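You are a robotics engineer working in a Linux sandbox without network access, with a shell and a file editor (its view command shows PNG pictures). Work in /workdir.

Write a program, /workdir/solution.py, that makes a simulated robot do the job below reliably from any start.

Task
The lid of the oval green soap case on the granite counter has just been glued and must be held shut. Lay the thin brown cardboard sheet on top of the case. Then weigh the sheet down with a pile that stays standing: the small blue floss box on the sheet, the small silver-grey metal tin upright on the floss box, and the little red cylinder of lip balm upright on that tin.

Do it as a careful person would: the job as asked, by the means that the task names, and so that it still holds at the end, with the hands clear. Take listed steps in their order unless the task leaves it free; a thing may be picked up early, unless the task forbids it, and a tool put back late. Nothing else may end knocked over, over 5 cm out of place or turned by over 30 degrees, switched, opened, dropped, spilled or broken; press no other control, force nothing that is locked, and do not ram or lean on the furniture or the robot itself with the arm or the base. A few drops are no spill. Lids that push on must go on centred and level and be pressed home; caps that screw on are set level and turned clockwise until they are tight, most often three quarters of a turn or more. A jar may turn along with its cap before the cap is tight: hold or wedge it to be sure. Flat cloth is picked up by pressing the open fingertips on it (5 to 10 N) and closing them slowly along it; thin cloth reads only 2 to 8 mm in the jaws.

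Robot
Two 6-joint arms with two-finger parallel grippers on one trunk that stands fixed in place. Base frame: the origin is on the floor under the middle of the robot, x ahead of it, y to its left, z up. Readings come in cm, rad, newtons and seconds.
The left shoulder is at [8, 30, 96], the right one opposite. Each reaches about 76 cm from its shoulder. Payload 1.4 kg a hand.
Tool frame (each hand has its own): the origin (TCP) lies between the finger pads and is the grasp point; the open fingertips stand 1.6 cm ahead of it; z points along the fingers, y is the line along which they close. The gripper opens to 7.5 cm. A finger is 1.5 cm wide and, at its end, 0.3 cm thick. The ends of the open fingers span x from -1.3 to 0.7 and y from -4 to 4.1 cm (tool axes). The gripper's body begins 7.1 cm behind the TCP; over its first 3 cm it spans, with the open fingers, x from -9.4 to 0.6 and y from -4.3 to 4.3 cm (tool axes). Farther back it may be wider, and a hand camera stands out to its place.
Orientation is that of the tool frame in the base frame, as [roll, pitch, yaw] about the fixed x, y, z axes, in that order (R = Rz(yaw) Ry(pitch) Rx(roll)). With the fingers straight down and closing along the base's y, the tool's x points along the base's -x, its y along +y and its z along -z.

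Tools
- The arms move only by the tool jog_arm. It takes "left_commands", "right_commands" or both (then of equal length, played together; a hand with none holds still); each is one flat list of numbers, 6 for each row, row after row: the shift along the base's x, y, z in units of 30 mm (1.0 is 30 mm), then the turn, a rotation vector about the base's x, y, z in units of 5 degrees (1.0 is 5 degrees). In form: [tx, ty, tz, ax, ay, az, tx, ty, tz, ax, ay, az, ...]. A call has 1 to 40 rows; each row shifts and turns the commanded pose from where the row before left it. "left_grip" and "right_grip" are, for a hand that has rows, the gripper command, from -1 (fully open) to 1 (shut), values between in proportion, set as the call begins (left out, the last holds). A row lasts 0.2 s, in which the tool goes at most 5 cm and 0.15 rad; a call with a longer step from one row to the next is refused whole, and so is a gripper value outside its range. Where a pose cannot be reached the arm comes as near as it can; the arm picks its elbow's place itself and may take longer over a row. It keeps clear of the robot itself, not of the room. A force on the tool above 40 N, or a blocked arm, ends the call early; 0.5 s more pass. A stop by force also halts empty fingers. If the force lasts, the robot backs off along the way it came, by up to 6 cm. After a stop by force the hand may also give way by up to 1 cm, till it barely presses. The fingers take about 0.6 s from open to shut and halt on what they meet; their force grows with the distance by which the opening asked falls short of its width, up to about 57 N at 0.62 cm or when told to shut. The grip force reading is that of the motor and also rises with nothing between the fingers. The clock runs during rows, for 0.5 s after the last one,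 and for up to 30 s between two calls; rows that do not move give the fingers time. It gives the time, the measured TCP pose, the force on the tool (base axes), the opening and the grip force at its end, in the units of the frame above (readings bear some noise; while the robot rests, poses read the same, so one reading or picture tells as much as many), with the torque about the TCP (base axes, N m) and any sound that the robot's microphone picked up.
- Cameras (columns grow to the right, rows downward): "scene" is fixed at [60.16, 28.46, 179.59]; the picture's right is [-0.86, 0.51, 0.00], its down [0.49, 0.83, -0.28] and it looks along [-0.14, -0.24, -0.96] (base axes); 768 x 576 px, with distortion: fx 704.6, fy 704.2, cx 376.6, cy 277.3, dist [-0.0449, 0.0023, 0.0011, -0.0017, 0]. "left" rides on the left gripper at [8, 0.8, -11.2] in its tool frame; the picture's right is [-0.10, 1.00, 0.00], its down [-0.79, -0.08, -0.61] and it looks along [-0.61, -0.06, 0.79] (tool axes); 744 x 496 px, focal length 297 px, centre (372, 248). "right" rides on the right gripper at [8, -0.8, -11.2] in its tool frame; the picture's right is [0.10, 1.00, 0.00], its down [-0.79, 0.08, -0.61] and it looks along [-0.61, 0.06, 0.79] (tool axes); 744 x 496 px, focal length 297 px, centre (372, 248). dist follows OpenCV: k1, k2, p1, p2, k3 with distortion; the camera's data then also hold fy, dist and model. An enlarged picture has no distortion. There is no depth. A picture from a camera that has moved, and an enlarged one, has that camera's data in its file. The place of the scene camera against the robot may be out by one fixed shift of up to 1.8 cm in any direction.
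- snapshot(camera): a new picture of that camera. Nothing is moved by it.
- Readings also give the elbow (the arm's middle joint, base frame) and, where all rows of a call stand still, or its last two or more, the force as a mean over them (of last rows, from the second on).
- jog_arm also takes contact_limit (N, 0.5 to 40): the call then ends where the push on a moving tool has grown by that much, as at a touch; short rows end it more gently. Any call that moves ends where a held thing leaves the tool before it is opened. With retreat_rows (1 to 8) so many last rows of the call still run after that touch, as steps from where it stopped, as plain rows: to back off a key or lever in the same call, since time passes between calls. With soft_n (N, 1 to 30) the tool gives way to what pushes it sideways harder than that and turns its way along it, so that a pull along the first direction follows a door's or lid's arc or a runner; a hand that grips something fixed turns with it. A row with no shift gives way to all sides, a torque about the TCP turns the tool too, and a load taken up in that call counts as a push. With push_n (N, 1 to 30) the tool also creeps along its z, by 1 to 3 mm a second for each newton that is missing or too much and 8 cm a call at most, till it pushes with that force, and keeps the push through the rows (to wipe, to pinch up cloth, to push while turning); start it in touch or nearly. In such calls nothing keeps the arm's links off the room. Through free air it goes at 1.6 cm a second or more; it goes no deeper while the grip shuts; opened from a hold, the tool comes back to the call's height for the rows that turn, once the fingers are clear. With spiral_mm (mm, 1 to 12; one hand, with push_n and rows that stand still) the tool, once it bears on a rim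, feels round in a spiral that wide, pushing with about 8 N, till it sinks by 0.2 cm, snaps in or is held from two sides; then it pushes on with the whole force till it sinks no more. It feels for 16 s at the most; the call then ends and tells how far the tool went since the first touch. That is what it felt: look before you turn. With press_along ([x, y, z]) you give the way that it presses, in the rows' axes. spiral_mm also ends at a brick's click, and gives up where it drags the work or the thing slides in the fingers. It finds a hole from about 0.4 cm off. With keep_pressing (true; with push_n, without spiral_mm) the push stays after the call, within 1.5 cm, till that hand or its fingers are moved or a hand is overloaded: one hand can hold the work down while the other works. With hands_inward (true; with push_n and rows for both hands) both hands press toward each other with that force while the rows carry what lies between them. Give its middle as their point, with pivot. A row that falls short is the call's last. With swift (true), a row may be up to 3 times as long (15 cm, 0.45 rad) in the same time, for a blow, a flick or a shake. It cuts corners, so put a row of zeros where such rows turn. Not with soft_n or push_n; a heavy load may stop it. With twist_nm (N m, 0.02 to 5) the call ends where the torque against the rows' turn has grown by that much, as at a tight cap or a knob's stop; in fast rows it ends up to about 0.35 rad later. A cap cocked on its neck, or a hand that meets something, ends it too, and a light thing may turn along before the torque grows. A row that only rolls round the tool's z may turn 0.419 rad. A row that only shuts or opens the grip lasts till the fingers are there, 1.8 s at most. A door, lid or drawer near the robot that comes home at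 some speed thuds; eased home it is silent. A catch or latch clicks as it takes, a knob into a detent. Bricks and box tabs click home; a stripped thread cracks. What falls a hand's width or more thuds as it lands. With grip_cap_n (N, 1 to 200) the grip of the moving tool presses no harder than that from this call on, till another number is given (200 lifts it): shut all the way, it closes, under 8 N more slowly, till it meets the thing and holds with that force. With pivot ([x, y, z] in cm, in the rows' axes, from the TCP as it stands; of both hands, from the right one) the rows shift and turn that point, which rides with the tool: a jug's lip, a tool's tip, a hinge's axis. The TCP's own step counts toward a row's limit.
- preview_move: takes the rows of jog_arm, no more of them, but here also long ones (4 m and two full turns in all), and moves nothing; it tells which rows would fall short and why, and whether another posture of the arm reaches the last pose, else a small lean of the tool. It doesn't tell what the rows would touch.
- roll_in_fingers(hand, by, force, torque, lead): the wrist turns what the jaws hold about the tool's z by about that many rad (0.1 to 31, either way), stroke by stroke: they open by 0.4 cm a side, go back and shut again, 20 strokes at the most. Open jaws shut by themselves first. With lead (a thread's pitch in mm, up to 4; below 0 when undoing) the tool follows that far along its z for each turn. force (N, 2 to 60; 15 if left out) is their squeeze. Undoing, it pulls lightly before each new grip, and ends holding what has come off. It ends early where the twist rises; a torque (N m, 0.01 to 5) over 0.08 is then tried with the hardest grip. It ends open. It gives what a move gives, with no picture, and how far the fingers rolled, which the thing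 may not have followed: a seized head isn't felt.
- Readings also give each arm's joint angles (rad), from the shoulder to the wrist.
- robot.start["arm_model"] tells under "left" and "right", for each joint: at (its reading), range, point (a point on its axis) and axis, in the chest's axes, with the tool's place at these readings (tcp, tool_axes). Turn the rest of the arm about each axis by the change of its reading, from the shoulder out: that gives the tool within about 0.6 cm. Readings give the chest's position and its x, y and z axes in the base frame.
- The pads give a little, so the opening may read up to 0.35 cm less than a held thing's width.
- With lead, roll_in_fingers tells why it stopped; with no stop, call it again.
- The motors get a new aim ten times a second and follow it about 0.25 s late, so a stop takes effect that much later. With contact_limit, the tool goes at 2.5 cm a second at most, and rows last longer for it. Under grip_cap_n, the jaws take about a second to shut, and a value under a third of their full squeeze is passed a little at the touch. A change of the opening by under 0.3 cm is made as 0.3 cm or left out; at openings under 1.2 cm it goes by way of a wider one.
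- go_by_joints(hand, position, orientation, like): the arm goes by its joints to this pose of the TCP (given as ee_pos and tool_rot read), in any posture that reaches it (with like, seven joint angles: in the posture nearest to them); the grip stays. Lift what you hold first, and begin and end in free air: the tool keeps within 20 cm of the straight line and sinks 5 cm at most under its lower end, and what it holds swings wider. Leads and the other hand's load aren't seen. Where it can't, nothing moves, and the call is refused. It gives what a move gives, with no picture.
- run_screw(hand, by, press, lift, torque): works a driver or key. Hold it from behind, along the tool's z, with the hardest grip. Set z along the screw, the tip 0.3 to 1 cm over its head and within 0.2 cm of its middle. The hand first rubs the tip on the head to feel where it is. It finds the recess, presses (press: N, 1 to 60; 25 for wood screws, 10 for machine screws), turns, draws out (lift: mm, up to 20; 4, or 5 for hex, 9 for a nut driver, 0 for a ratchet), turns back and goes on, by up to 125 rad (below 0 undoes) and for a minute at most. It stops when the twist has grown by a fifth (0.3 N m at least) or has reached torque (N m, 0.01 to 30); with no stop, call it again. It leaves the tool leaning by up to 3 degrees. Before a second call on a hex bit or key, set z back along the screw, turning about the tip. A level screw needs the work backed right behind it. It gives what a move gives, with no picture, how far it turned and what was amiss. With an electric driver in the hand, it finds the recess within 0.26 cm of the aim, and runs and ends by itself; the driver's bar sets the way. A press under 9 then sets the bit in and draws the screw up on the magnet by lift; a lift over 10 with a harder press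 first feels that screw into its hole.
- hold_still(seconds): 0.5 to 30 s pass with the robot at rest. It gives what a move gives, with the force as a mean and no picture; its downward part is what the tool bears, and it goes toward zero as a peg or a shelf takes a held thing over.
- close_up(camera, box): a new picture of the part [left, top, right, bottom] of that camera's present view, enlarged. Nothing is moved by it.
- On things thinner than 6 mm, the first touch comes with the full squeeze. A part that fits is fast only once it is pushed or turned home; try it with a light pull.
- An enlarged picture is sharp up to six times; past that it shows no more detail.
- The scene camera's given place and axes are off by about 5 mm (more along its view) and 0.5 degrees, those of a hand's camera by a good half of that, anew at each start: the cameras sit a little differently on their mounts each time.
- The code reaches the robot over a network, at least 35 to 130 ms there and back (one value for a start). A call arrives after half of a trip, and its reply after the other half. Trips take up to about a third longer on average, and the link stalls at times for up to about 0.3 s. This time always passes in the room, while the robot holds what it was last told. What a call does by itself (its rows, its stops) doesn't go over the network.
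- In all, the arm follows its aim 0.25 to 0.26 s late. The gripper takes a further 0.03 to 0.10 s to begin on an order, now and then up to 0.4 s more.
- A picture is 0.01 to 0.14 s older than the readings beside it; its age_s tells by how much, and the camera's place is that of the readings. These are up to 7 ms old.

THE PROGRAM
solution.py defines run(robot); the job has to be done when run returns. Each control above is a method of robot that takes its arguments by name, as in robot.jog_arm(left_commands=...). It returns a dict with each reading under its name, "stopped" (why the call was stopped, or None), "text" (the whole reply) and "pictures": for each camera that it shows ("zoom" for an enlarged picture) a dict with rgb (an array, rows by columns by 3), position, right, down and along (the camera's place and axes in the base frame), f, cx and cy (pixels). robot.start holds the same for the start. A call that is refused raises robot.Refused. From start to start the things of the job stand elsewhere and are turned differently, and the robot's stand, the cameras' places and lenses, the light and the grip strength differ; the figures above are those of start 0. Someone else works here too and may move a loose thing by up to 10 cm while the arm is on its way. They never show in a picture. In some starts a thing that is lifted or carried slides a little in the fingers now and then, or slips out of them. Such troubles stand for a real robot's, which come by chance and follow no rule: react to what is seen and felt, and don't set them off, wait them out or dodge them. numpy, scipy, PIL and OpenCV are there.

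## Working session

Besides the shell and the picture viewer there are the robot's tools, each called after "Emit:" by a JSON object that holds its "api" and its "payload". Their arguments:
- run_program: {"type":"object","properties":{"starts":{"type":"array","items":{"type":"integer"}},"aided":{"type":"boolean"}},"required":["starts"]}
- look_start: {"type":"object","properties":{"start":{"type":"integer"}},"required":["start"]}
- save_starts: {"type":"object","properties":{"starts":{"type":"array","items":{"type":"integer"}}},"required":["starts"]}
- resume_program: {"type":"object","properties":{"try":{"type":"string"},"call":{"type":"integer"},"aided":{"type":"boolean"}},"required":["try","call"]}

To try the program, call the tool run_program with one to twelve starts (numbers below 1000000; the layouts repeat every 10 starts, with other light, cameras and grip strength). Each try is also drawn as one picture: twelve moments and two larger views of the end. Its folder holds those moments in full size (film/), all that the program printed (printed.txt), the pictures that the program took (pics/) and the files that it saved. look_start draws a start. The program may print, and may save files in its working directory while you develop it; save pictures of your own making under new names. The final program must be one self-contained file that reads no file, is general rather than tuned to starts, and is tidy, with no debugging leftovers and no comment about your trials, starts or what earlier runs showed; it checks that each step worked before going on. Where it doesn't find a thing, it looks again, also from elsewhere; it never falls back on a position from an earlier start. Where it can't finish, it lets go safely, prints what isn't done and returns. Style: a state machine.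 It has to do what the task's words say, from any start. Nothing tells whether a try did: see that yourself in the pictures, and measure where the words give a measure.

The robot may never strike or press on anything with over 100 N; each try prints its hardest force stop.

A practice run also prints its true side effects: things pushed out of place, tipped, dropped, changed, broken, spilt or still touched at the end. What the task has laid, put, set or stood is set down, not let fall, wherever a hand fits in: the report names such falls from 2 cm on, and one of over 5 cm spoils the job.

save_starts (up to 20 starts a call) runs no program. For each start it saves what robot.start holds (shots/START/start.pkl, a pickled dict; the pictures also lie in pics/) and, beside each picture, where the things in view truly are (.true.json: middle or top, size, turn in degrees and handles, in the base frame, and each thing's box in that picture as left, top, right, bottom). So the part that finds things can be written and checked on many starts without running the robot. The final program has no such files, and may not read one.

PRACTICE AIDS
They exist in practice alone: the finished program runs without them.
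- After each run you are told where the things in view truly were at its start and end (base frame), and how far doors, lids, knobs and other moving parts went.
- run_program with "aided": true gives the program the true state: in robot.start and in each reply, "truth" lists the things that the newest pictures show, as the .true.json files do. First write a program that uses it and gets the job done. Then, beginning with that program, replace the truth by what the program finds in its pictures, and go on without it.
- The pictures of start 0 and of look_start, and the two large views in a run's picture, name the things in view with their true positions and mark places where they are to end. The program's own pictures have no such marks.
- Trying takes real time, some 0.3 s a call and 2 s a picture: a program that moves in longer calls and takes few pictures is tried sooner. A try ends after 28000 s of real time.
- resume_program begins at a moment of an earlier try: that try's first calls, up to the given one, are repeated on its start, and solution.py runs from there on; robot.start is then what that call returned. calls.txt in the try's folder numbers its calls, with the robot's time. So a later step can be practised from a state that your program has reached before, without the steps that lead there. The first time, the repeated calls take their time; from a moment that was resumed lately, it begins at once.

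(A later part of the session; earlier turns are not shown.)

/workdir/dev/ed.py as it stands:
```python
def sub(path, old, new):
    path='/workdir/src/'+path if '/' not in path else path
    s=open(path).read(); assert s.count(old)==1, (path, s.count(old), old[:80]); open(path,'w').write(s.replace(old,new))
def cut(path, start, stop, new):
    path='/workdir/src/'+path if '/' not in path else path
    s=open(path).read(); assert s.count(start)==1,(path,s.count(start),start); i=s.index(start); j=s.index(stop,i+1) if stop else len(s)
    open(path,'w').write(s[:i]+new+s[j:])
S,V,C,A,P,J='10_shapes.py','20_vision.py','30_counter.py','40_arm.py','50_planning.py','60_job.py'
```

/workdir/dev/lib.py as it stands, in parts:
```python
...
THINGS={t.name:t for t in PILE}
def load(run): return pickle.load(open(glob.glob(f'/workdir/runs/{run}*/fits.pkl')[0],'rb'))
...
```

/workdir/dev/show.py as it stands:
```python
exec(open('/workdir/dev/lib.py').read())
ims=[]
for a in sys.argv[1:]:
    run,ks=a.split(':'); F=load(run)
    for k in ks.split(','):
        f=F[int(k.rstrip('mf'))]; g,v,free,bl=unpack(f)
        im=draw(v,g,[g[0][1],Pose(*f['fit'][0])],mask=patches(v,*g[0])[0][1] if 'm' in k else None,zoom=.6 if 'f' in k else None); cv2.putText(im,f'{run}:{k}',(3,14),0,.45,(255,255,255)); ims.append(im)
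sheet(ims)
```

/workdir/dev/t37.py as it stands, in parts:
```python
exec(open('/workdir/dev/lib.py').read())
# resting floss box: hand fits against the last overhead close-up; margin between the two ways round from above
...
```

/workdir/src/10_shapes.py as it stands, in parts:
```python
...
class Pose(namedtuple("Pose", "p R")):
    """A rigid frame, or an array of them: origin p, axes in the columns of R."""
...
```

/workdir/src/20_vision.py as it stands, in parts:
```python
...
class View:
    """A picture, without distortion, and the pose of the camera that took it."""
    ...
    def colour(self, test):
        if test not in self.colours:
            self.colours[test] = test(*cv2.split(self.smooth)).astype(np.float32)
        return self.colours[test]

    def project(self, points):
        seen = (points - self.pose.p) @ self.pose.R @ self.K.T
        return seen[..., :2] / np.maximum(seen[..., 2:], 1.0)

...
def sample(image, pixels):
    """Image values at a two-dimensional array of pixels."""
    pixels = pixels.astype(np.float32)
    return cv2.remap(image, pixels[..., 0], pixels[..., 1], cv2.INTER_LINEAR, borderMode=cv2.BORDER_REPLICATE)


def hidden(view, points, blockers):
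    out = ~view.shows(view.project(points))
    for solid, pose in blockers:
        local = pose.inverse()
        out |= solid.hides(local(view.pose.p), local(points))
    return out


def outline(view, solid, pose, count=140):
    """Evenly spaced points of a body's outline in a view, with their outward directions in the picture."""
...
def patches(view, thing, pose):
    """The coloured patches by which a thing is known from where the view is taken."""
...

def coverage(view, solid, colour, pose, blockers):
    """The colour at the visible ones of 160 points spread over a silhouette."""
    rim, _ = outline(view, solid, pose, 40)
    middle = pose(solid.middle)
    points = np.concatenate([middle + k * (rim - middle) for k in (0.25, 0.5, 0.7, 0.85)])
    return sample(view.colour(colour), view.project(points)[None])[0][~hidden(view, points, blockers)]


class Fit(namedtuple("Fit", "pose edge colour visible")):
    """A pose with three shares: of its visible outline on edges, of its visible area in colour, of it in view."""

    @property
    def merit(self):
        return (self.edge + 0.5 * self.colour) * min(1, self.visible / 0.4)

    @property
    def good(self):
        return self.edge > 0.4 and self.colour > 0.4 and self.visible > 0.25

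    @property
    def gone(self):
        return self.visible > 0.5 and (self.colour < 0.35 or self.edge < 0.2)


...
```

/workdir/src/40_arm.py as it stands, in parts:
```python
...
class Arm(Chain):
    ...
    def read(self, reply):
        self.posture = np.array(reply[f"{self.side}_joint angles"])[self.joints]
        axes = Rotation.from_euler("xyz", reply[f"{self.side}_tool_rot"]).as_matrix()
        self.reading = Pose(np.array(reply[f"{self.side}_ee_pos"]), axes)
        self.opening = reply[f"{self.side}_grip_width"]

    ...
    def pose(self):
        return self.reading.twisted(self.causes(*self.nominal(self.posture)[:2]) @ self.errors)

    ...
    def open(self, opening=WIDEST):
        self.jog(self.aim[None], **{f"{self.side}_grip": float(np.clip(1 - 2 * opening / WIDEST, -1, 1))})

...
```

```bash
cd /workdir && python3 dev/show.py 020_start328:521,522,529,648,787,809,517 020_start321:524 && cat dev/t32.py
```

```text
exec(open('/workdir/dev/t16.py').read())
# toppled things: share that can be planned.  args: thing seed n
th=THINGS[{'tin':'tin','balm':'lip balm','floss':'floss box'}[sys.argv[1]]]; rng=np.random.default_rng(int(sys.argv[2])); ok=0; n=int(sys.argv[3])
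for i in range(n):
    s=i%10; arms,room,S=setup(s); k=PILE.index(th)
    for j in range(1,k): room.poses[PILE[j]]=standing(room.top_of(PILE[j-1]),1.57)
    p0=room.poses.pop(th).p; C=room.counter
    while True:
        p=p0+np.r_[rng.uniform(-9,9,2),0]; yaw=rng.uniform(0,2*np.pi); pose=standing(p,yaw)@th.rests[1]; pts=pose(th.solid.skin)
        if C.on_top(p,1.0) and C.from_basin(p)>1 and room.from_things(pts).min()>0.2 and C.from_clutter(pts).min()>.2: break
    room.poses[th]=pose; t0=time.time()
    plan=plan_step(arms,room,th,room.top_of(PILE[k-1]),PILE[k:],-99 if len(sys.argv)<5 else CRAMPED) if False else plan_step(arms,room,th,room.top_of(PILE[k-1]),[th],-50)
    rel=(np.degrees(yaw-heading(p-arms[0].shoulder))+180)%360-180
    line=f'{s} at {p[:2].round()} dist {np.hypot(*(p-arms[0].shoulder)[:2]):.0f} axis {rel:.0f} gap {room.from_things(pts,[th]).min():.1f} clutter {C.from_clutter(pts).min():.0f}: '
    if plan is NO_PLAN: line+='NONE'
    else:
        ok+=1; hold=plan.seat.inverse(); line+=f"{plan.arm.side[0]} {plan.merit:.1f} {'direct' if plan.spot[2]>87 else 'aside' if plan.goal.tilt<1 else 'relay'} hold p{180-np.degrees(hold.tilt):.0f} h{hold.p[2]:.1f} b{np.hypot(*hold.p[:2]):.1f} {desc(plan.pick)}"
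    print(line,f'{time.time()-t0:.0f}s',flush=True)
print(ok,'of',n)
```

View /workdir/dev/m.png

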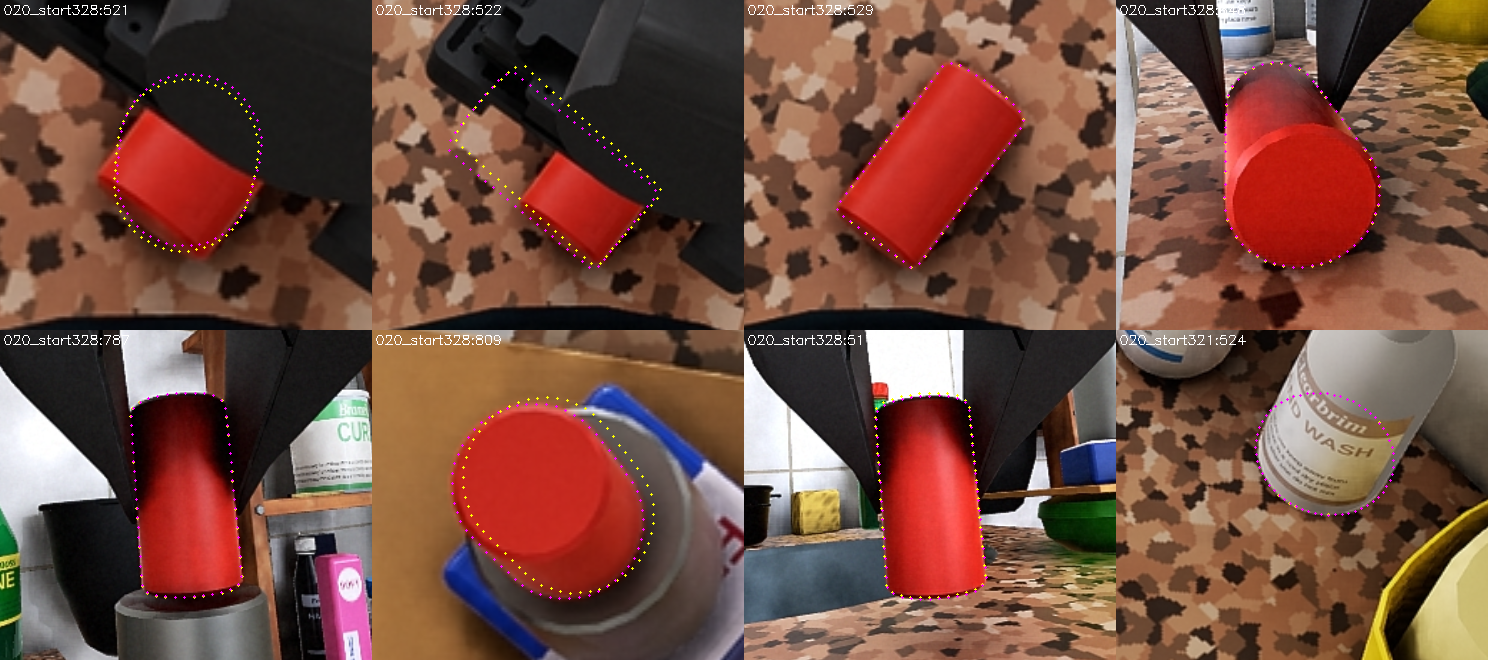

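```bash
cd /workdir && python3 - <<'EOF'
exec(open('dev/ed.py').read())
cut(V, "def coverage(", "class Fit(", '''def spread(view, solid, pose):
    """160 points spread over a silhouette."""
    rim, _ = outline(view, solid, pose, 40)
    middle = pose(solid.middle)
    return np.concatenate([middle + k * (rim - middle) for k in (0.25, 0.5, 0.7, 0.85)])


def coverage(view, solid, colour, pose, blockers):
    """The colour at the visible points of a silhouette."""
    points = spread(view, solid, pose)
    return sample(view.colour(colour), view.project(points)[None])[0][~hidden(view, points, blockers)]


''')
EOF
cat > dev/t41.py <<'EOF'
exec(open('/workdir/dev/lib.py').read())
# change of the scene picture at re-found things against the first map picture
for run in sys.argv[1:]:
    F=load(run); first=None; whole=None; out=[]; home={}
    for k,f in enumerate(F):
        n=f['group'][0][0]
        if f['kind']=='scene' and n!='counter':
            if first is None: first=View(f['picture'])
            whole=f['picture']
        if f['kind']!='zoom' or n not in THINGS or not Fit(None,*f['fit'][1:]).good: continue
        th=THINGS[n]; pose=Pose(*f['fit'][0]); home.setdefault(n,pose.p)
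        if f['state']=='map' or F[k-1]['kind']!='scene' and F[k-2]['kind']!='scene': continue
        v=View(whole); px=v.project(spread(v,patches(v,th,pose)[-1][0],pose))[None]
        d=np.abs(sample(v.smooth,px)-sample(first.smooth,px)).max(-1)
        out.append(f"{n[:4]}#{k} away{np.linalg.norm(pose.p-home[n]):.0f} med{np.median(d):.0f} e{f['fit'][1]:.2f}c{f['fit'][2]:.2f}")
    print(run[-3:],' | '.join(out).replace('0.','.')[:700])
EOF
python3 dev/t41.py 020_start321 020_start325 020_start328 019_start300 019_start305 019_start308 018_start210 016_start200
```

```text
321 card#107 away2 med9 e.80c.98 | card#108 away7 med7 e.89c1.00 | card#118 away14 med24 e.73c.99 | card#128 away18 med35 e.78c.99 | card#138 away22 med46 e.80c.99 | card#148 away22 med115 e.83c.98 | card#158 away21 med117 e.87c.98 | card#168 away21 med118 e.92c.98 | lip #178 away0 med2 e.82c1.00 | tin#179 away0 med1 e.78c1.00 | lip #298 away0 med5 e.81c1.00 | tin#299 away29 med179 e.82c1.00 | lip #461 away0 med3 e.85c1.00 | lip #510 away0 med5 e.83c1.00 | tin#521 away18 med5 e.45c.57
325 card#95 away3 med24 e.90c.98 | card#96 away7 med33 e.90c.98 | card#106 away13 med30 e.83c.98 | card#116 away17 med27 e.88c.97 | card#126 away22 med53 e.81c.97 | card#136 away22 med115 e.85c.97 | card#146 away21 med115 e.88c.97 | card#156 away21 med119 e.92c.97 | lip #166 away0 med4 e.92c1.00 | tin#167 away0 med2 e.75c1.00 | lip #279 away0 med6 e.91c1.00 | tin#280 away0 med3 e.76c1.00 | lip #386 away0 med5 e.92c1.00 | tin#447 away19 med5 e.43c.67
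328 card#107 away3 med32 e.99c.99 | card#108 away11 med25 e.88c1.00 | card#118 away17 med25 e.95c.99 | card#128 away17 med89 e.95c.99 | card#138 away16 med90 e.91c.99 | card#148 away16 med90 e.97c.99 | lip #158 away0 med6 e.89c1.00 | tin#159 away0 med2 e.83c1.00 | lip #274 away0 med5 e.90c1.00 | lip #323 away0 med5 e.86c1.00 | tin#350 away5 med35 e.88c1.00 | lip #471 away0 med4 e.90c1.00 | tin#518 away37 med59 e.62c1.00 | lip #521 away3 med59 e.44c1.00 | lip #522 away6 med58 e.54c.60 | lip #529 away5 med59 e.86c1.00 | lip #530 away5 med59 e.86c1.00 | lip #658 away9 med91 e.97c1.00 | tin#659 away37 med60 e.61c1.00 | lip #809 away26 med138 e.90c1.00
300 card#104 away4 med14 e.99c.99 | card#105 away8 med13 e.89c.99 | card#115 away11 med22 e.89c1.00 | card#125 away13 med23 e.81c1.00 | card#135 away16 med101 e.83c1.00 | card#145 away16 med117 e.84c1.00 | card#155 away15 med117 e.92c1.00 | card#165 away14 med118 e.92c1.00 | card#175 away14 med122 e.93c1.00 | lip #185 away0 med7 e.83c1.00 | tin#186 away0 med2 e.84c1.00 | lip #201 away0 med2 e.84c1.00 | tin#213 away5 med51 e.65c1.00 | lip #360 away0 med4 e.83c1.00 | lip #482 away0 med5 e.83c1.00 | lip #592 away25 med180 e.91c1.00
305 card#102 away3 med10 e.96c1.00 | card#103 away11 med4 e.87c1.00 | card#113 away16 med35 e.96c.99 | card#123 away22 med39 e.93c.99 | card#133 away22 med120 e.93c.99 | card#143 away21 med122 e.99c.99 | card#153 away21 med123 e.98c.99 | lip #163 away0 med7 e.99c1.00 | tin#164 away0 med12 e.73c1.00 | lip #201 away0 med5 e.99c1.00 | tin#202 away0 med6 e.70c1.00 | flos#217 away3 med123 e.75c.73 | flos#218 away3 med115 e.44c.67 | lip #367 away0 med3 e.99c1.00 | lip #456 away0 med3 e.96c1.00 | lip #499 away0 med5 e.99c1.00 | flos#500 away40 med179 e.81c.71 | lip #542 away0 med2 e.96c1.00 | lip #585 away0 med5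 e.97c1.00 | flos#586 away40 med179 e.82c.71 | lip #628 away0 med4 e.99c1.00 | lip #671 away
308 card#100 away4 med36 e.96c1.00 | card#101 away10 med16 e.91c1.00 | card#111 away17 med10 e.89c1.00 | card#121 away17 med125 e.92c1.00 | card#131 away16 med124 e.94c1.00 | card#141 away16 med127 e.92c1.00 | lip #151 away0 med7 e.99c.99 | tin#152 away0 med1 e.73c1.00 | lip #201 away0 med2 e.97c.99 | flos#212 away3 med157 e.95c.73 | flos#213 away3 med163 e.68c.74 | lip #332 away0 med3 e.97c.99 | lip #464 away0 med3 e.99c.99 | lip #584 away26 med110 e.97c.99
210 card#96 away3 med13 e.98c.99 | card#97 away8 med17 e.79c.99 | card#107 away12 med27 e.93c1.00 | card#117 away13 med23 e.87c1.00 | card#127 away16 med67 e.87c.99 | card#137 away16 med100 e.87c.99 | card#147 away14 med104 e.90c.99 | card#157 away14 med105 e.94c.99 | lip #167 away0 med10 e.94c1.00 | tin#168 away0 med1 e.81c1.00 | lip #312 away0 med3 e.91c1.00 | lip #361 away0 med4 e.91c1.00 | tin#371 away3 med32 e.52c.85 | lip #483 away0 med9 e.91c1.00 | tin#484 away3 med83 e.50c.95 | lip #612 away0 med3 e.91c1.00 | tin#613 away8 med109 e.66c1.00 | lip #744 away0 med3 e.90c1.00 | tin#791 away32 med69 e.75c1.00 | tin#812 away32 med68 e.66c1.00 | tin#863 away32 med67 e.76c1.00 | tin#884 away32 me
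200 card#108 away2 med12 e.69c.98 | card#109 away7 med16 e.63c.99 | card#119 away11 med19 e.64c1.00 | card#129 away12 med18 e.72c1.00 | card#139 away15 med39 e.76c.99 | card#149 away15 med105 e.77c.99 | card#159 away14 med108 e.78c.99 | card#169 away14 med106 e.88c.99 | lip #179 away0 med8 e.83c1.00 | tin#180 away0 med1 e.77c1.00 | lip #333 away0 med14 e.85c1.00 | lip #382 away0 med7 e.85c1.00 | tin#392 away5 med41 e.44c.90
```

```bash
cd /workdir && cat build.sh && wc -l src/*.py && cat dev/ed.py
```

```text
#!/bin/sh
cd /workdir && cat src/[0-9]*.py > solution.py
[ "$1" = dev ] && cat dev/debug.py >> solution.py
python3 -m py_compile solution.py && wc -l solution.py
  243 src/10_shapes.py
  308 src/20_vision.py
  165 src/30_counter.py
  300 src/40_arm.py
  372 src/50_planning.py
  499 src/60_job.py
 1887 total
def sub(path, old, new):
    path='/workdir/src/'+path if '/' not in path else path
    s=open(path).read(); assert s.count(old)==1, (path, s.count(old), old[:80]); open(path,'w').write(s.replace(old,new))
def cut(path, start, stop, new):
    path='/workdir/src/'+path if '/' not in path else path
    s=open(path).read(); assert s.count(start)==1,(path,s.count(start),start); i=s.index(start); j=s.index(stop,i+1) if stop else len(s)
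    open(path,'w').write(s[:i]+new+s[j:])
S,V,C,A,P,J='10_shapes.py','20_vision.py','30_counter.py','40_arm.py','50_planning.py','60_job.py'
```

```bash
cd /workdir && cat src/60_job.py
```

```text
# ---------------------------------------------------------------- the scene camera

class Overhead:
    """The scene camera: whole pictures, close-ups, and the search for things in them."""

    def __init__(self, robot, arms):
        self.robot, self.arms = robot, arms
        self.gains = white_gains(robot.start["pictures"]["scene"])
        self.whole = View(robot.start["pictures"]["scene"], self.gains)

    def look(self):
        self.whole = View(self.robot.snapshot(camera="scene")["pictures"]["scene"], self.gains)
        return self.whole

    def zoom(self, low, high):
        """A close-up that takes in the pixels from `low` to `high`."""
        size = np.array(self.whole.size)
        box = size * np.clip(np.max((high - low + 16) / size), 0.4, 1)
        corner = np.clip((low + high - box) / 2, 0, size - box)
        reply = self.robot.close_up(camera="scene", box=np.r_[corner, corner + box].astype(int).tolist())
        return View(reply["pictures"]["zoom"], self.gains)

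    def close_up(self, thing, pose):
        pixels = self.whole.project(pose(thing.solid.corners))
        return self.zoom(pixels.min(0) - 10, pixels.max(0) + 10)

    def blockers(self, room, thing):
        return room.solids([thing]) + [part for arm in self.arms for part in arm.bulk() + arm.held()]

    def glance(self, room, thing):
        """The fit, in the last whole picture, of a thing at its known place."""
        return fit_resting(self.whole, thing, room.poses[thing], self.blockers(room, thing))

    def check(self, room, thing):
        """The fit, in a new close-up, of a thing at its known place."""
        pose = room.poses[thing]
        return fit_resting(self.close_up(thing, pose), thing, pose, self.blockers(room, thing))

    def search(self, room, thing, rise=0.0):
        """The pose of a thing, wherever and however it rests, or None."""
        blockers, view, found = self.blockers(room, thing), None, []
        for rough in search(self.whole, thing, room.spots(thing), blockers)[:5]:
            if view is None or not view.shows(view.project(rough.pose(thing.solid.corners))).all():
                if found:
                    continue
                view = self.close_up(thing, rough.pose)
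            fits = [fit_resting(view, thing, rough.pose, blockers, rise)]
            for _ in range(2 if thing is SHEET and CASE in room.poses else 0):
                fits.append(fit_resting(view, thing, room.leaning(fits[-1].pose), blockers))
            found += [fit for fit in fits if fit.good]
        return max(found, key=lambda fit: likeness(view, thing, fit)).pose if found else None

    def map_room(self):
        """Map the counter from close-ups. Its height follows from how large the sheet, or else the case, looks."""
        room = Room(Counter([self.look()], COUNTER_HEIGHT, (28, -25), (100, 70)))
        for gauge in (SHEET, CASE):
            pose = self.search(room, gauge, rise=1.5)
            if pose:
                break
        else:
            raise Trouble("neither the cardboard sheet nor the soap case is to be seen")
        rough = room.counter
        xs, ys = combinations((rough.front, rough.front + 40), (rough.right, rough.left))
        pixels = self.whole.project(np.c_[xs, ys, np.full(4, rough.z)])
        low, high = np.maximum(pixels.min(0), 0), np.minimum(pixels.max(0), self.whole.size)
        half = (high - low) / 2
        tiles = [self.zoom(low + half * k, low + half * k + half) for k in np.array([(0, 0), (0, 1), (1, 0), (1, 1)])]
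        room = Room(Counter([self.whole] + tiles, pose.p[2], (rough.front - 10, rough.right - 10), (100, 70)))
        room.poses[gauge] = pose
        room.counter.fit_edges(self.whole, room.poses.items())
        room.counter.identify(self.whole, gauge, pose)
        return room


# ---------------------------------------------------------------- the job

SQUEEZE = 16.0
PRESS = 1.5
MOST_DEAD_ENDS = 3
MOST_SETBACKS = 12
MOST_STEPS = 200


def slid(seat, other, tolerance):
    change = seat.twist_to(other)
    return np.linalg.norm(change[:3]) > tolerance or np.linalg.norm(change[3:]) > 6 * DEG


class State(Enum):
    UNFOLD = auto()
    MAP = auto()
    CALIBRATE = auto()
    SURVEY = auto()
    SEARCH = auto()
    PLAN = auto()
    REACH = auto()
    DRAG = auto()
    GRASP = auto()
    CARRY = auto()
    ALIGN = auto()
    SET_DOWN = auto()
    RELEASE = auto()
    RECOVER = auto()
    GIVE_UP = auto()
    DONE = auto()


class Job:
    """The state machine. Each state is the method of that name, which returns the next state or raises Trouble."""

    def __init__(self, robot):
        self.robot = robot
        self.arms = [Arm(robot, side) for side in ("left", "right")]
        self.arms[0].other, self.arms[1].other = self.arms[::-1]
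        self.overhead = Overhead(robot, self.arms)
        self.room = self.source = self.landing = None
        self.task, self.restart = NO_PLAN, State.UNFOLD
        self.screened, self.last_seen = set(), {}
        self.steps = self.setbacks = self.detours = self.dead_ends = 0

    def run(self):
        state = State.UNFOLD
        while state is not State.DONE:
            self.steps += 1
            if self.steps > MOST_STEPS or self.setbacks == MOST_SETBACKS:
                state = State.GIVE_UP
            try:
                state = getattr(self, state.name.lower())()
            except (Trouble, self.robot.Refused) as trouble:
                print(f"{state.name}: {trouble}")
                self.setbacks += 1
                state = State.RECOVER

    def dead_end(self, reason):
        """Look at everything again, or give up if that hasn't helped before."""
        print(reason)
        self.dead_ends += 1
        return State.SURVEY if self.dead_ends < MOST_DEAD_ENDS else State.GIVE_UP

    # ---- moving

    def way_to(self, arm, goal, exact=True):
        """Postures that bring the tool through free air to a pose, or, if that need not be exact, near it."""
        postures, slack = arm.solve(goal.at(None), arm.facing(goal.at(None)))
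        if exact and slack[0] < 0:
            raise Trouble(f"the {arm.side} arm can't reach there")
        return route(arm, self.room, postures[0])

    def haul(self, goal):
        """Take the load to a tool pose, with a look after each short leg. Stop early if it has slid."""
        arm, seat = self.task.arm, self.task.arm.load[1]
        way = arm.trace(self.way_to(arm, goal, exact=False), 1.0)
        for leg in np.array_split(way[1:], 1 + len(way) // 13):
            arm.follow(np.r_[[arm.posture], leg], 1.5)
            self.watch(self.check_load())
            if slid(seat, arm.load[1], 0.5):
                return False
        return True

    def put_back(self):
        """Set the load down by feel: where it came from or, with no way there, on the counter below it."""
        arm, counter = self.task.arm, self.room.counter
        with suppress(Trouble):
            if self.carry() is State.CARRY:
                return
        middle = (arm.pose @ arm.load[1])(self.task.thing.solid.middle)
        if counter.on_top(middle, 0.0) and counter.from_basin(middle) > 0 and not arm.empty:
            if arm.lower(arm.pose.shifted(-(HOVER + 2) * UP)):
                self.release()

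    def park(self, arm):
        """Take an empty hand away, by a wide berth while the place of something isn't known."""
        if arm.empty and not arm.parked:
            arm.follow(route(arm, self.room, arm.rest_posture, 6.0 if self.missing() else 2.5), 2.5)

    def lookouts(self, arm):
        """Postures, high over the counter's front, from which a hand's camera sees much of the granite."""
        counter, side = self.room.counter, np.sign(arm.shoulder[1])
        xs, ys, swings, pitches, rolls = combinations((-6, 0, 6), (4, 12, 20, 30, 40), (-20, 0, 20), (35, 55),
                                                      (-40, 0, 40, 90 * side))
        places = np.c_[counter.front + xs, counter.right + ys, np.full(len(xs), counter.z + 17)]
        tools = aimed(places, heading(places - arm.shoulder) + swings * DEG, pitches * DEG, rolls * DEG)
        postures, slack = arm.solve(tools, arm.facing(tools))
        clear = arm.clearance(self.room, tools, arm.skin(WIDEST)).min(1)
        granite = counter.grid(25)[counter.granite[::25, ::25] > 0]
        seen = (tools @ arm.mount).inverse()(granite)
        x, y, depth = np.moveaxis(seen, -1, 0)
        shown = ((np.abs(x) < 1.1 * depth) & (-y < 0.75 * depth) & (y < 0.1 * depth) & (depth < 45)).sum(1)
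        return postures[(slack > 0.15) & (clear > 4.5) & (shown > 50) & (arm.misgivings(tools) < 0.1)]

    def look_from(self, arm, posture):
        arm.follow(route(arm, self.room, posture, wanted=4.5), 2.5)
        return self.look(arm)

    # ---- seeing

    def look(self, arm):
        """A picture from a hand, whose true pose is learnt from it where it shows the granite."""
        view = arm.look()
        arm.locate(view, self.room.counter, self.room.solids())
        return view

    def missing(self):
        held = [arm.load[0] for arm in self.arms if arm.load]
        return [thing for thing in PILE if thing not in self.room.poses and thing not in held]

    def note(self, thing, pose):
        """Take down where a thing is, or that this isn't known."""
        if pose:
            pose = self.last_seen[thing] = thing.fallen_from(self.last_seen.get(thing, pose), pose)
            if thing not in self.room.counter.identified:
                self.room.counter.identify(self.overhead.whole, thing, pose)
        self.room = self.room.having(thing, pose)

    def find_things(self):
        """Check the known places from the top down, and search for whatever isn't there.

        The sheet is searched for at once, since it may cover the case.
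        """
        self.overhead.look()
        self.screened.clear()
        for thing in reversed(PILE):
            if thing in self.room.poses and not self.room.bears(thing):
                fit = self.overhead.check(self.room, thing)
                if fit.good or fit.visible > 0.5:
                    self.note(thing, fit.pose if fit.good else None)
            if thing is SHEET and thing in self.missing():
                self.note(thing, self.overhead.search(self.room, thing))
        for thing in self.missing():
            self.note(thing, self.overhead.search(self.room, thing))

    def blockers(self, arm, view, things=()):
        """What may hide things from a hand's camera."""
        counter = self.room.counter
        edge = [(counter.slab, counter.corner)] if view.pose.p[2] < counter.z + 0.5 else []
        return self.room.solids(things) + arm.jaws() + edge

    def sight(self, arm, view, things):
        """Fit a group of resting things in a hand's view; the fit is that of the first."""
        group = [(thing, self.room.poses[thing]) for thing in things]
        thing, pose = group[0]
        free = freedom((0.4, 0.4, 0.2), (0, 0, 0.03 * (len(things) == 1 and thing.shows_yaw(pose))))
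        return fit_outline(group, [view], free, self.blockers(arm, view, things) + arm.held())

    def watch(self, view):
        """The things' fits in the working hand's view and from above, after making sure that none has been moved."""
        self.overhead.look()
        fits = {thing: (self.sight(self.task.arm, view, [thing]), self.overhead.glance(self.room, thing))
                for thing in self.room.poses}
        for thing in fits.keys() - self.screened:
            if any(fit.gone for fit in fits[thing]) and not any(fit.good for fit in fits[thing]):
                raise Trouble(f"the {thing.name} is no longer where it was")
        return fits

    def aim(self):
        """Correct the planned grip by where the hand's camera sees the thing. Whether any camera sees it."""
        thing = self.task.thing
        near, above = self.watch(self.look(self.task.arm))[thing]
        if near.good and thing is not SHEET:
            self.task = self.task._replace(pick=near.pose @ self.room.poses[thing].inverse() @ self.task.pick)
            self.room.poses[thing] = near.pose
        return near.good or above.good

    def check_load(self):
        """A view from the working hand, by which is seen how its load sits in the fingers by now."""
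        arm = self.task.arm
        view, (thing, seat), tool = self.look(arm), arm.load, arm.pose
        if arm.empty:
            raise Trouble(f"the {thing.name} is not in the fingers")
        if thing is SHEET:
            blockers = [part for other in self.arms for part in other.bulk()]
            fit = fit_load(self.overhead.close_up(thing, tool @ seat), thing, tool, seat, blockers)
        else:
            fit = fit_load(view, thing, tool, seat, self.blockers(arm, view))
        if fit.good:
            arm.load = thing, tool.inverse() @ fit.pose
        return view

    def on_pile(self):
        return self.task.spot[2] > self.room.counter.z + 1

    def target(self):
        """The tool pose, by a new look at the load and the pile, at which the load just rests on its spot."""
        arm, goal = self.task.arm, self.task.goal
        view = self.check_load()
        self.watch(view)
        if self.on_pile() and self.task.thing is not SHEET:
            pile = PILE[:PILE.index(self.task.thing)][:-3:-1]
            fit = self.sight(arm, view, pile)
            if fit.good:
                goal = goal.shifted(fit.pose.p - self.room.poses[pile[0]].p)
        return goal @ arm.load[1].inverse()

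    # ---- states

    def unfold(self):
        """Take the arms out of the scene camera's way."""
        for arm in self.arms:
            if arm.pose.p[2] < COUNTER_HEIGHT + 8:
                arm.slide(np.array([-3, 0, 9.5, 0, -10 * DEG, 0]), 2.0)
            arm.follow(np.array([arm.posture, arm.rest_posture]), 2.5)
            arm.find_fingers()
        self.restart = State.MAP
        return State.MAP

    def map(self):
        self.room = self.overhead.map_room()
        self.find_things()
        self.restart = State.CALIBRATE
        return State.CALIBRATE

    def calibrate(self):
        """Look at the granite from wherever a hand's true pose is least known, till it is known everywhere."""
        for arm in self.arms:
            self.park(arm.other)
            postures = self.lookouts(arm)
            for _ in range(min(9, len(postures) - 1)):
                doubts = arm.doubt(postures)
                if doubts.max() < 0.42:
                    break
                k = np.argmax(doubts + 10 * (np.abs(postures[:, 5]) < 0.5) * (doubts > 2))
                self.look_from(arm, postures[k])
                postures = np.delete(postures, k, 0)
            if not len(postures) or np.median(arm.doubt(postures)) > 0.6:
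                raise Trouble(f"the {arm.side} hand can't tell where it is")
        self.room.base = np.mean([arm.errors[:3] for arm in self.arms], axis=0)
        self.restart = State.SURVEY
        return State.SURVEY

    def survey(self):
        for arm in self.arms:
            self.park(arm)
        self.find_things()
        return State.SEARCH if self.missing() else State.PLAN

    def search(self):
        """Put back any load, and look with the hands' cameras for what the scene camera doesn't show.

        A thing counts as found once two views agree on its place.
        """
        if any(arm.load for arm in self.arms):
            self.task = self.task._replace(spot=self.source)
            return State.CARRY
        sightings = {thing: [] for thing in self.missing()}
        for arm in self.arms:
            for posture in np.random.default_rng(self.steps).permutation(self.lookouts(arm))[:5]:
                view = self.look_from(arm, posture)
                for thing in self.missing():
                    fits = search(view, thing, self.room.spots(thing), self.blockers(arm, view))
                    for fit in [fit for fit in fits if fit.good and fit.edge > 0.55][:1]:
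                        middle = fit.pose(thing.solid.middle)
                        if any(np.linalg.norm(middle - other) < 0.8 for other in sightings[thing]):
                            self.note(thing, fit.pose)
                            self.screened.add(thing)
                        sightings[thing].append(middle)
                if not self.missing():
                    self.park(arm)
                    return State.PLAN
            self.park(arm)
        return self.dead_end("Not to be seen: " + ", ".join(thing.name for thing in self.missing()))

    def plan(self):
        stacked = self.room.stacked()
        if stacked == len(PILE):
            print("The pile stands on the soap case.")
            return State.DONE
        thing, spot = PILE[stacked], self.room.top_of(PILE[stacked - 1])
        if any(arm.load for arm in self.arms):
            self.task = self.task._replace(spot=spot if thing is self.task.thing else self.source)
            return State.CARRY
        cramped = CRAMPED if thing is not SHEET and self.detours < 3 else -np.inf
        self.task = plan_step(self.arms, self.room, thing, spot, PILE[max(stacked, 2):], cramped)
        if self.task is NO_PLAN:
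            return self.dead_end(f"No hand can bring the {thing.name} to the pile")
        return State.REACH

    def reach(self):
        """Come before the thing with open fingers, and aim them by the hand's camera."""
        arm = self.task.arm
        arm.open(opening_for(self.task.thing, self.room.poses[self.task.thing]))
        high = backed(self.task.pick)
        high = high.shifted(UP * max(0, self.room.counter.z + 11 - high.p[2]))
        arm.follow(self.way_to(arm, high, exact=False), 2.5)
        seen = self.aim()
        arm.follow(self.way_to(arm, backed(self.task.pick)), 2.0)
        seen |= self.aim()
        arm.settle(backed(self.task.pick, 0.55), 0.25)
        if not self.aim() and not seen:
            raise Trouble(f"no camera shows the {self.task.thing.name}")
        arm.settle(self.task.pick)
        return State.DRAG if self.task.spot is None else State.GRASP

    def drag(self):
        """Press the fingertips lightly on the sheet and draw it to the counter's edge."""
        arm = self.task.arm
        self.aim()
        if not arm.lower(self.task.pick.shifted(-4 * UP)):
            raise Trouble("the fingertips don't meet the cardboard sheet")
        way = arm.pose.twist_to(self.task.goal @ self.task.seat.inverse())
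        arm.slide(np.r_[-PRESS * UP, 0, 0, 0], 0.3)
        arm.slide(way * [1, 1, 0, 0, 0, 1])
        arm.slide(np.r_[PRESS * UP, 0, 0, 0], 0.3)
        arm.settle(arm.pose.shifted(HOVER * UP), 0.6)
        self.note(SHEET, self.task.goal)
        return State.SURVEY

    def grasp(self):
        arm, thing = self.task.arm, self.task.thing
        self.aim()
        arm.settle(self.task.pick)
        arm.shut(SQUEEZE)
        pose = self.room.poses.pop(thing)
        arm.load = thing, seated(thing, arm.pose.inverse() @ pose)
        self.source = pose(thing.solid.middle) * [1, 1, 0] + self.room.counter.z * UP
        arm.settle(arm.pose.shifted(lift_off(arm, self.room)), 0.6)
        self.check_load()
        return State.CARRY

    def carry(self):
        """Bring the load, as it sits in the fingers by now, over its spot."""
        self.task = plan_landing(self.task, self.room)
        arrived = self.haul((self.task.goal @ self.task.seat.inverse()).shifted(HOVER * UP))
        return State.ALIGN if arrived else State.CARRY

    def align(self):
        """Bring the load level and close over its spot."""
        arm = self.task.arm
        for height in (1.6, 1.0, 1.0, 1.0, 1.0):
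            self.landing = self.target()
            if slid(self.task.seat, arm.load[1], 2.0):
                return State.CARRY
            miss = arm.pose.twist_to(self.landing)
            if np.hypot(*miss[:2]) < 0.3 and np.hypot(*miss[3:5]) < 2.5 * DEG and miss[2] > -1.9:
                break
            arm.settle(self.landing.shifted(height * UP), 0.25)
        return State.SET_DOWN

    def set_down(self):
        """Lower the load till it is seen to touch, or is felt to and is seen to be close."""
        arm = self.task.arm
        for _ in range(2):
            borne = arm.lower(self.landing)
            self.landing = self.target()
            miss = arm.pose.twist_to(self.landing)
            if np.hypot(*miss[:2]) > 0.8 or np.hypot(*miss[3:5]) > 8 * DEG:
                break
            if miss[2] > (-1.0 if borne else -0.45):
                return State.RELEASE
        raise Trouble(f"the {self.task.thing.name} has not come down on its spot")

    def release(self):
        arm = self.task.arm
        thing, seat = arm.load
        pose = self.last_seen[thing] = arm.pose @ seat
        arm.open(arm.opening + 0.8)
        arm.open(opening_for(thing, pose))
        arm.load = None
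        self.note(thing, standing(self.task.spot, heading(pose.R[:, 0])) if pose.tilt < 0.3 else pose)
        self.detours += not self.on_pile()
        arm.slide(arm.pose.twist_to(backed(arm.pose)))
        self.look(arm)
        return State.SURVEY

    def recover(self):
        """Back away from whatever went wrong. A load waits over the place that it came from."""
        task, arm = self.task, self.task.arm
        if not arm or arm.parked:
            return self.restart
        if arm.empty:
            if arm.load:
                self.last_seen[task.thing], arm.load = arm.pose @ arm.load[1], None
            arm.mishaps.append(task.pick)
            arm.open(opening_for(task.thing, task.pick @ task.seat))
            arm.slide(np.r_[UP - 0.7 * STANDOFF * arm.pose.R[:, 2], 0, 0, 0])
            self.find_things()
        else:
            arm.mishaps.append(task.goal @ task.seat.inverse())
            with suppress(Trouble):
                arm.settle(arm.pose.shifted(2 * UP), 0.6)
            self.find_things()
            self.haul(task.pick.shifted(HOVER * UP))
        return self.restart

    def give_up(self):
        """Set down what is held, take the hands away and tell what isn't done."""
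        self.task = self.task._replace(spot=self.source)
        for arm in self.arms if self.room else ():
            for _ in range(4):
                with suppress(Trouble, self.robot.Refused):
                    if not arm.empty:
                        self.put_back()
                    self.park(arm)
        print("Not on the pile:", ", ".join(thing.name for thing in PILE[self.room.stacked() if self.room else 1:]))
        return State.DONE


def run(robot):
    Job(robot).run()
```

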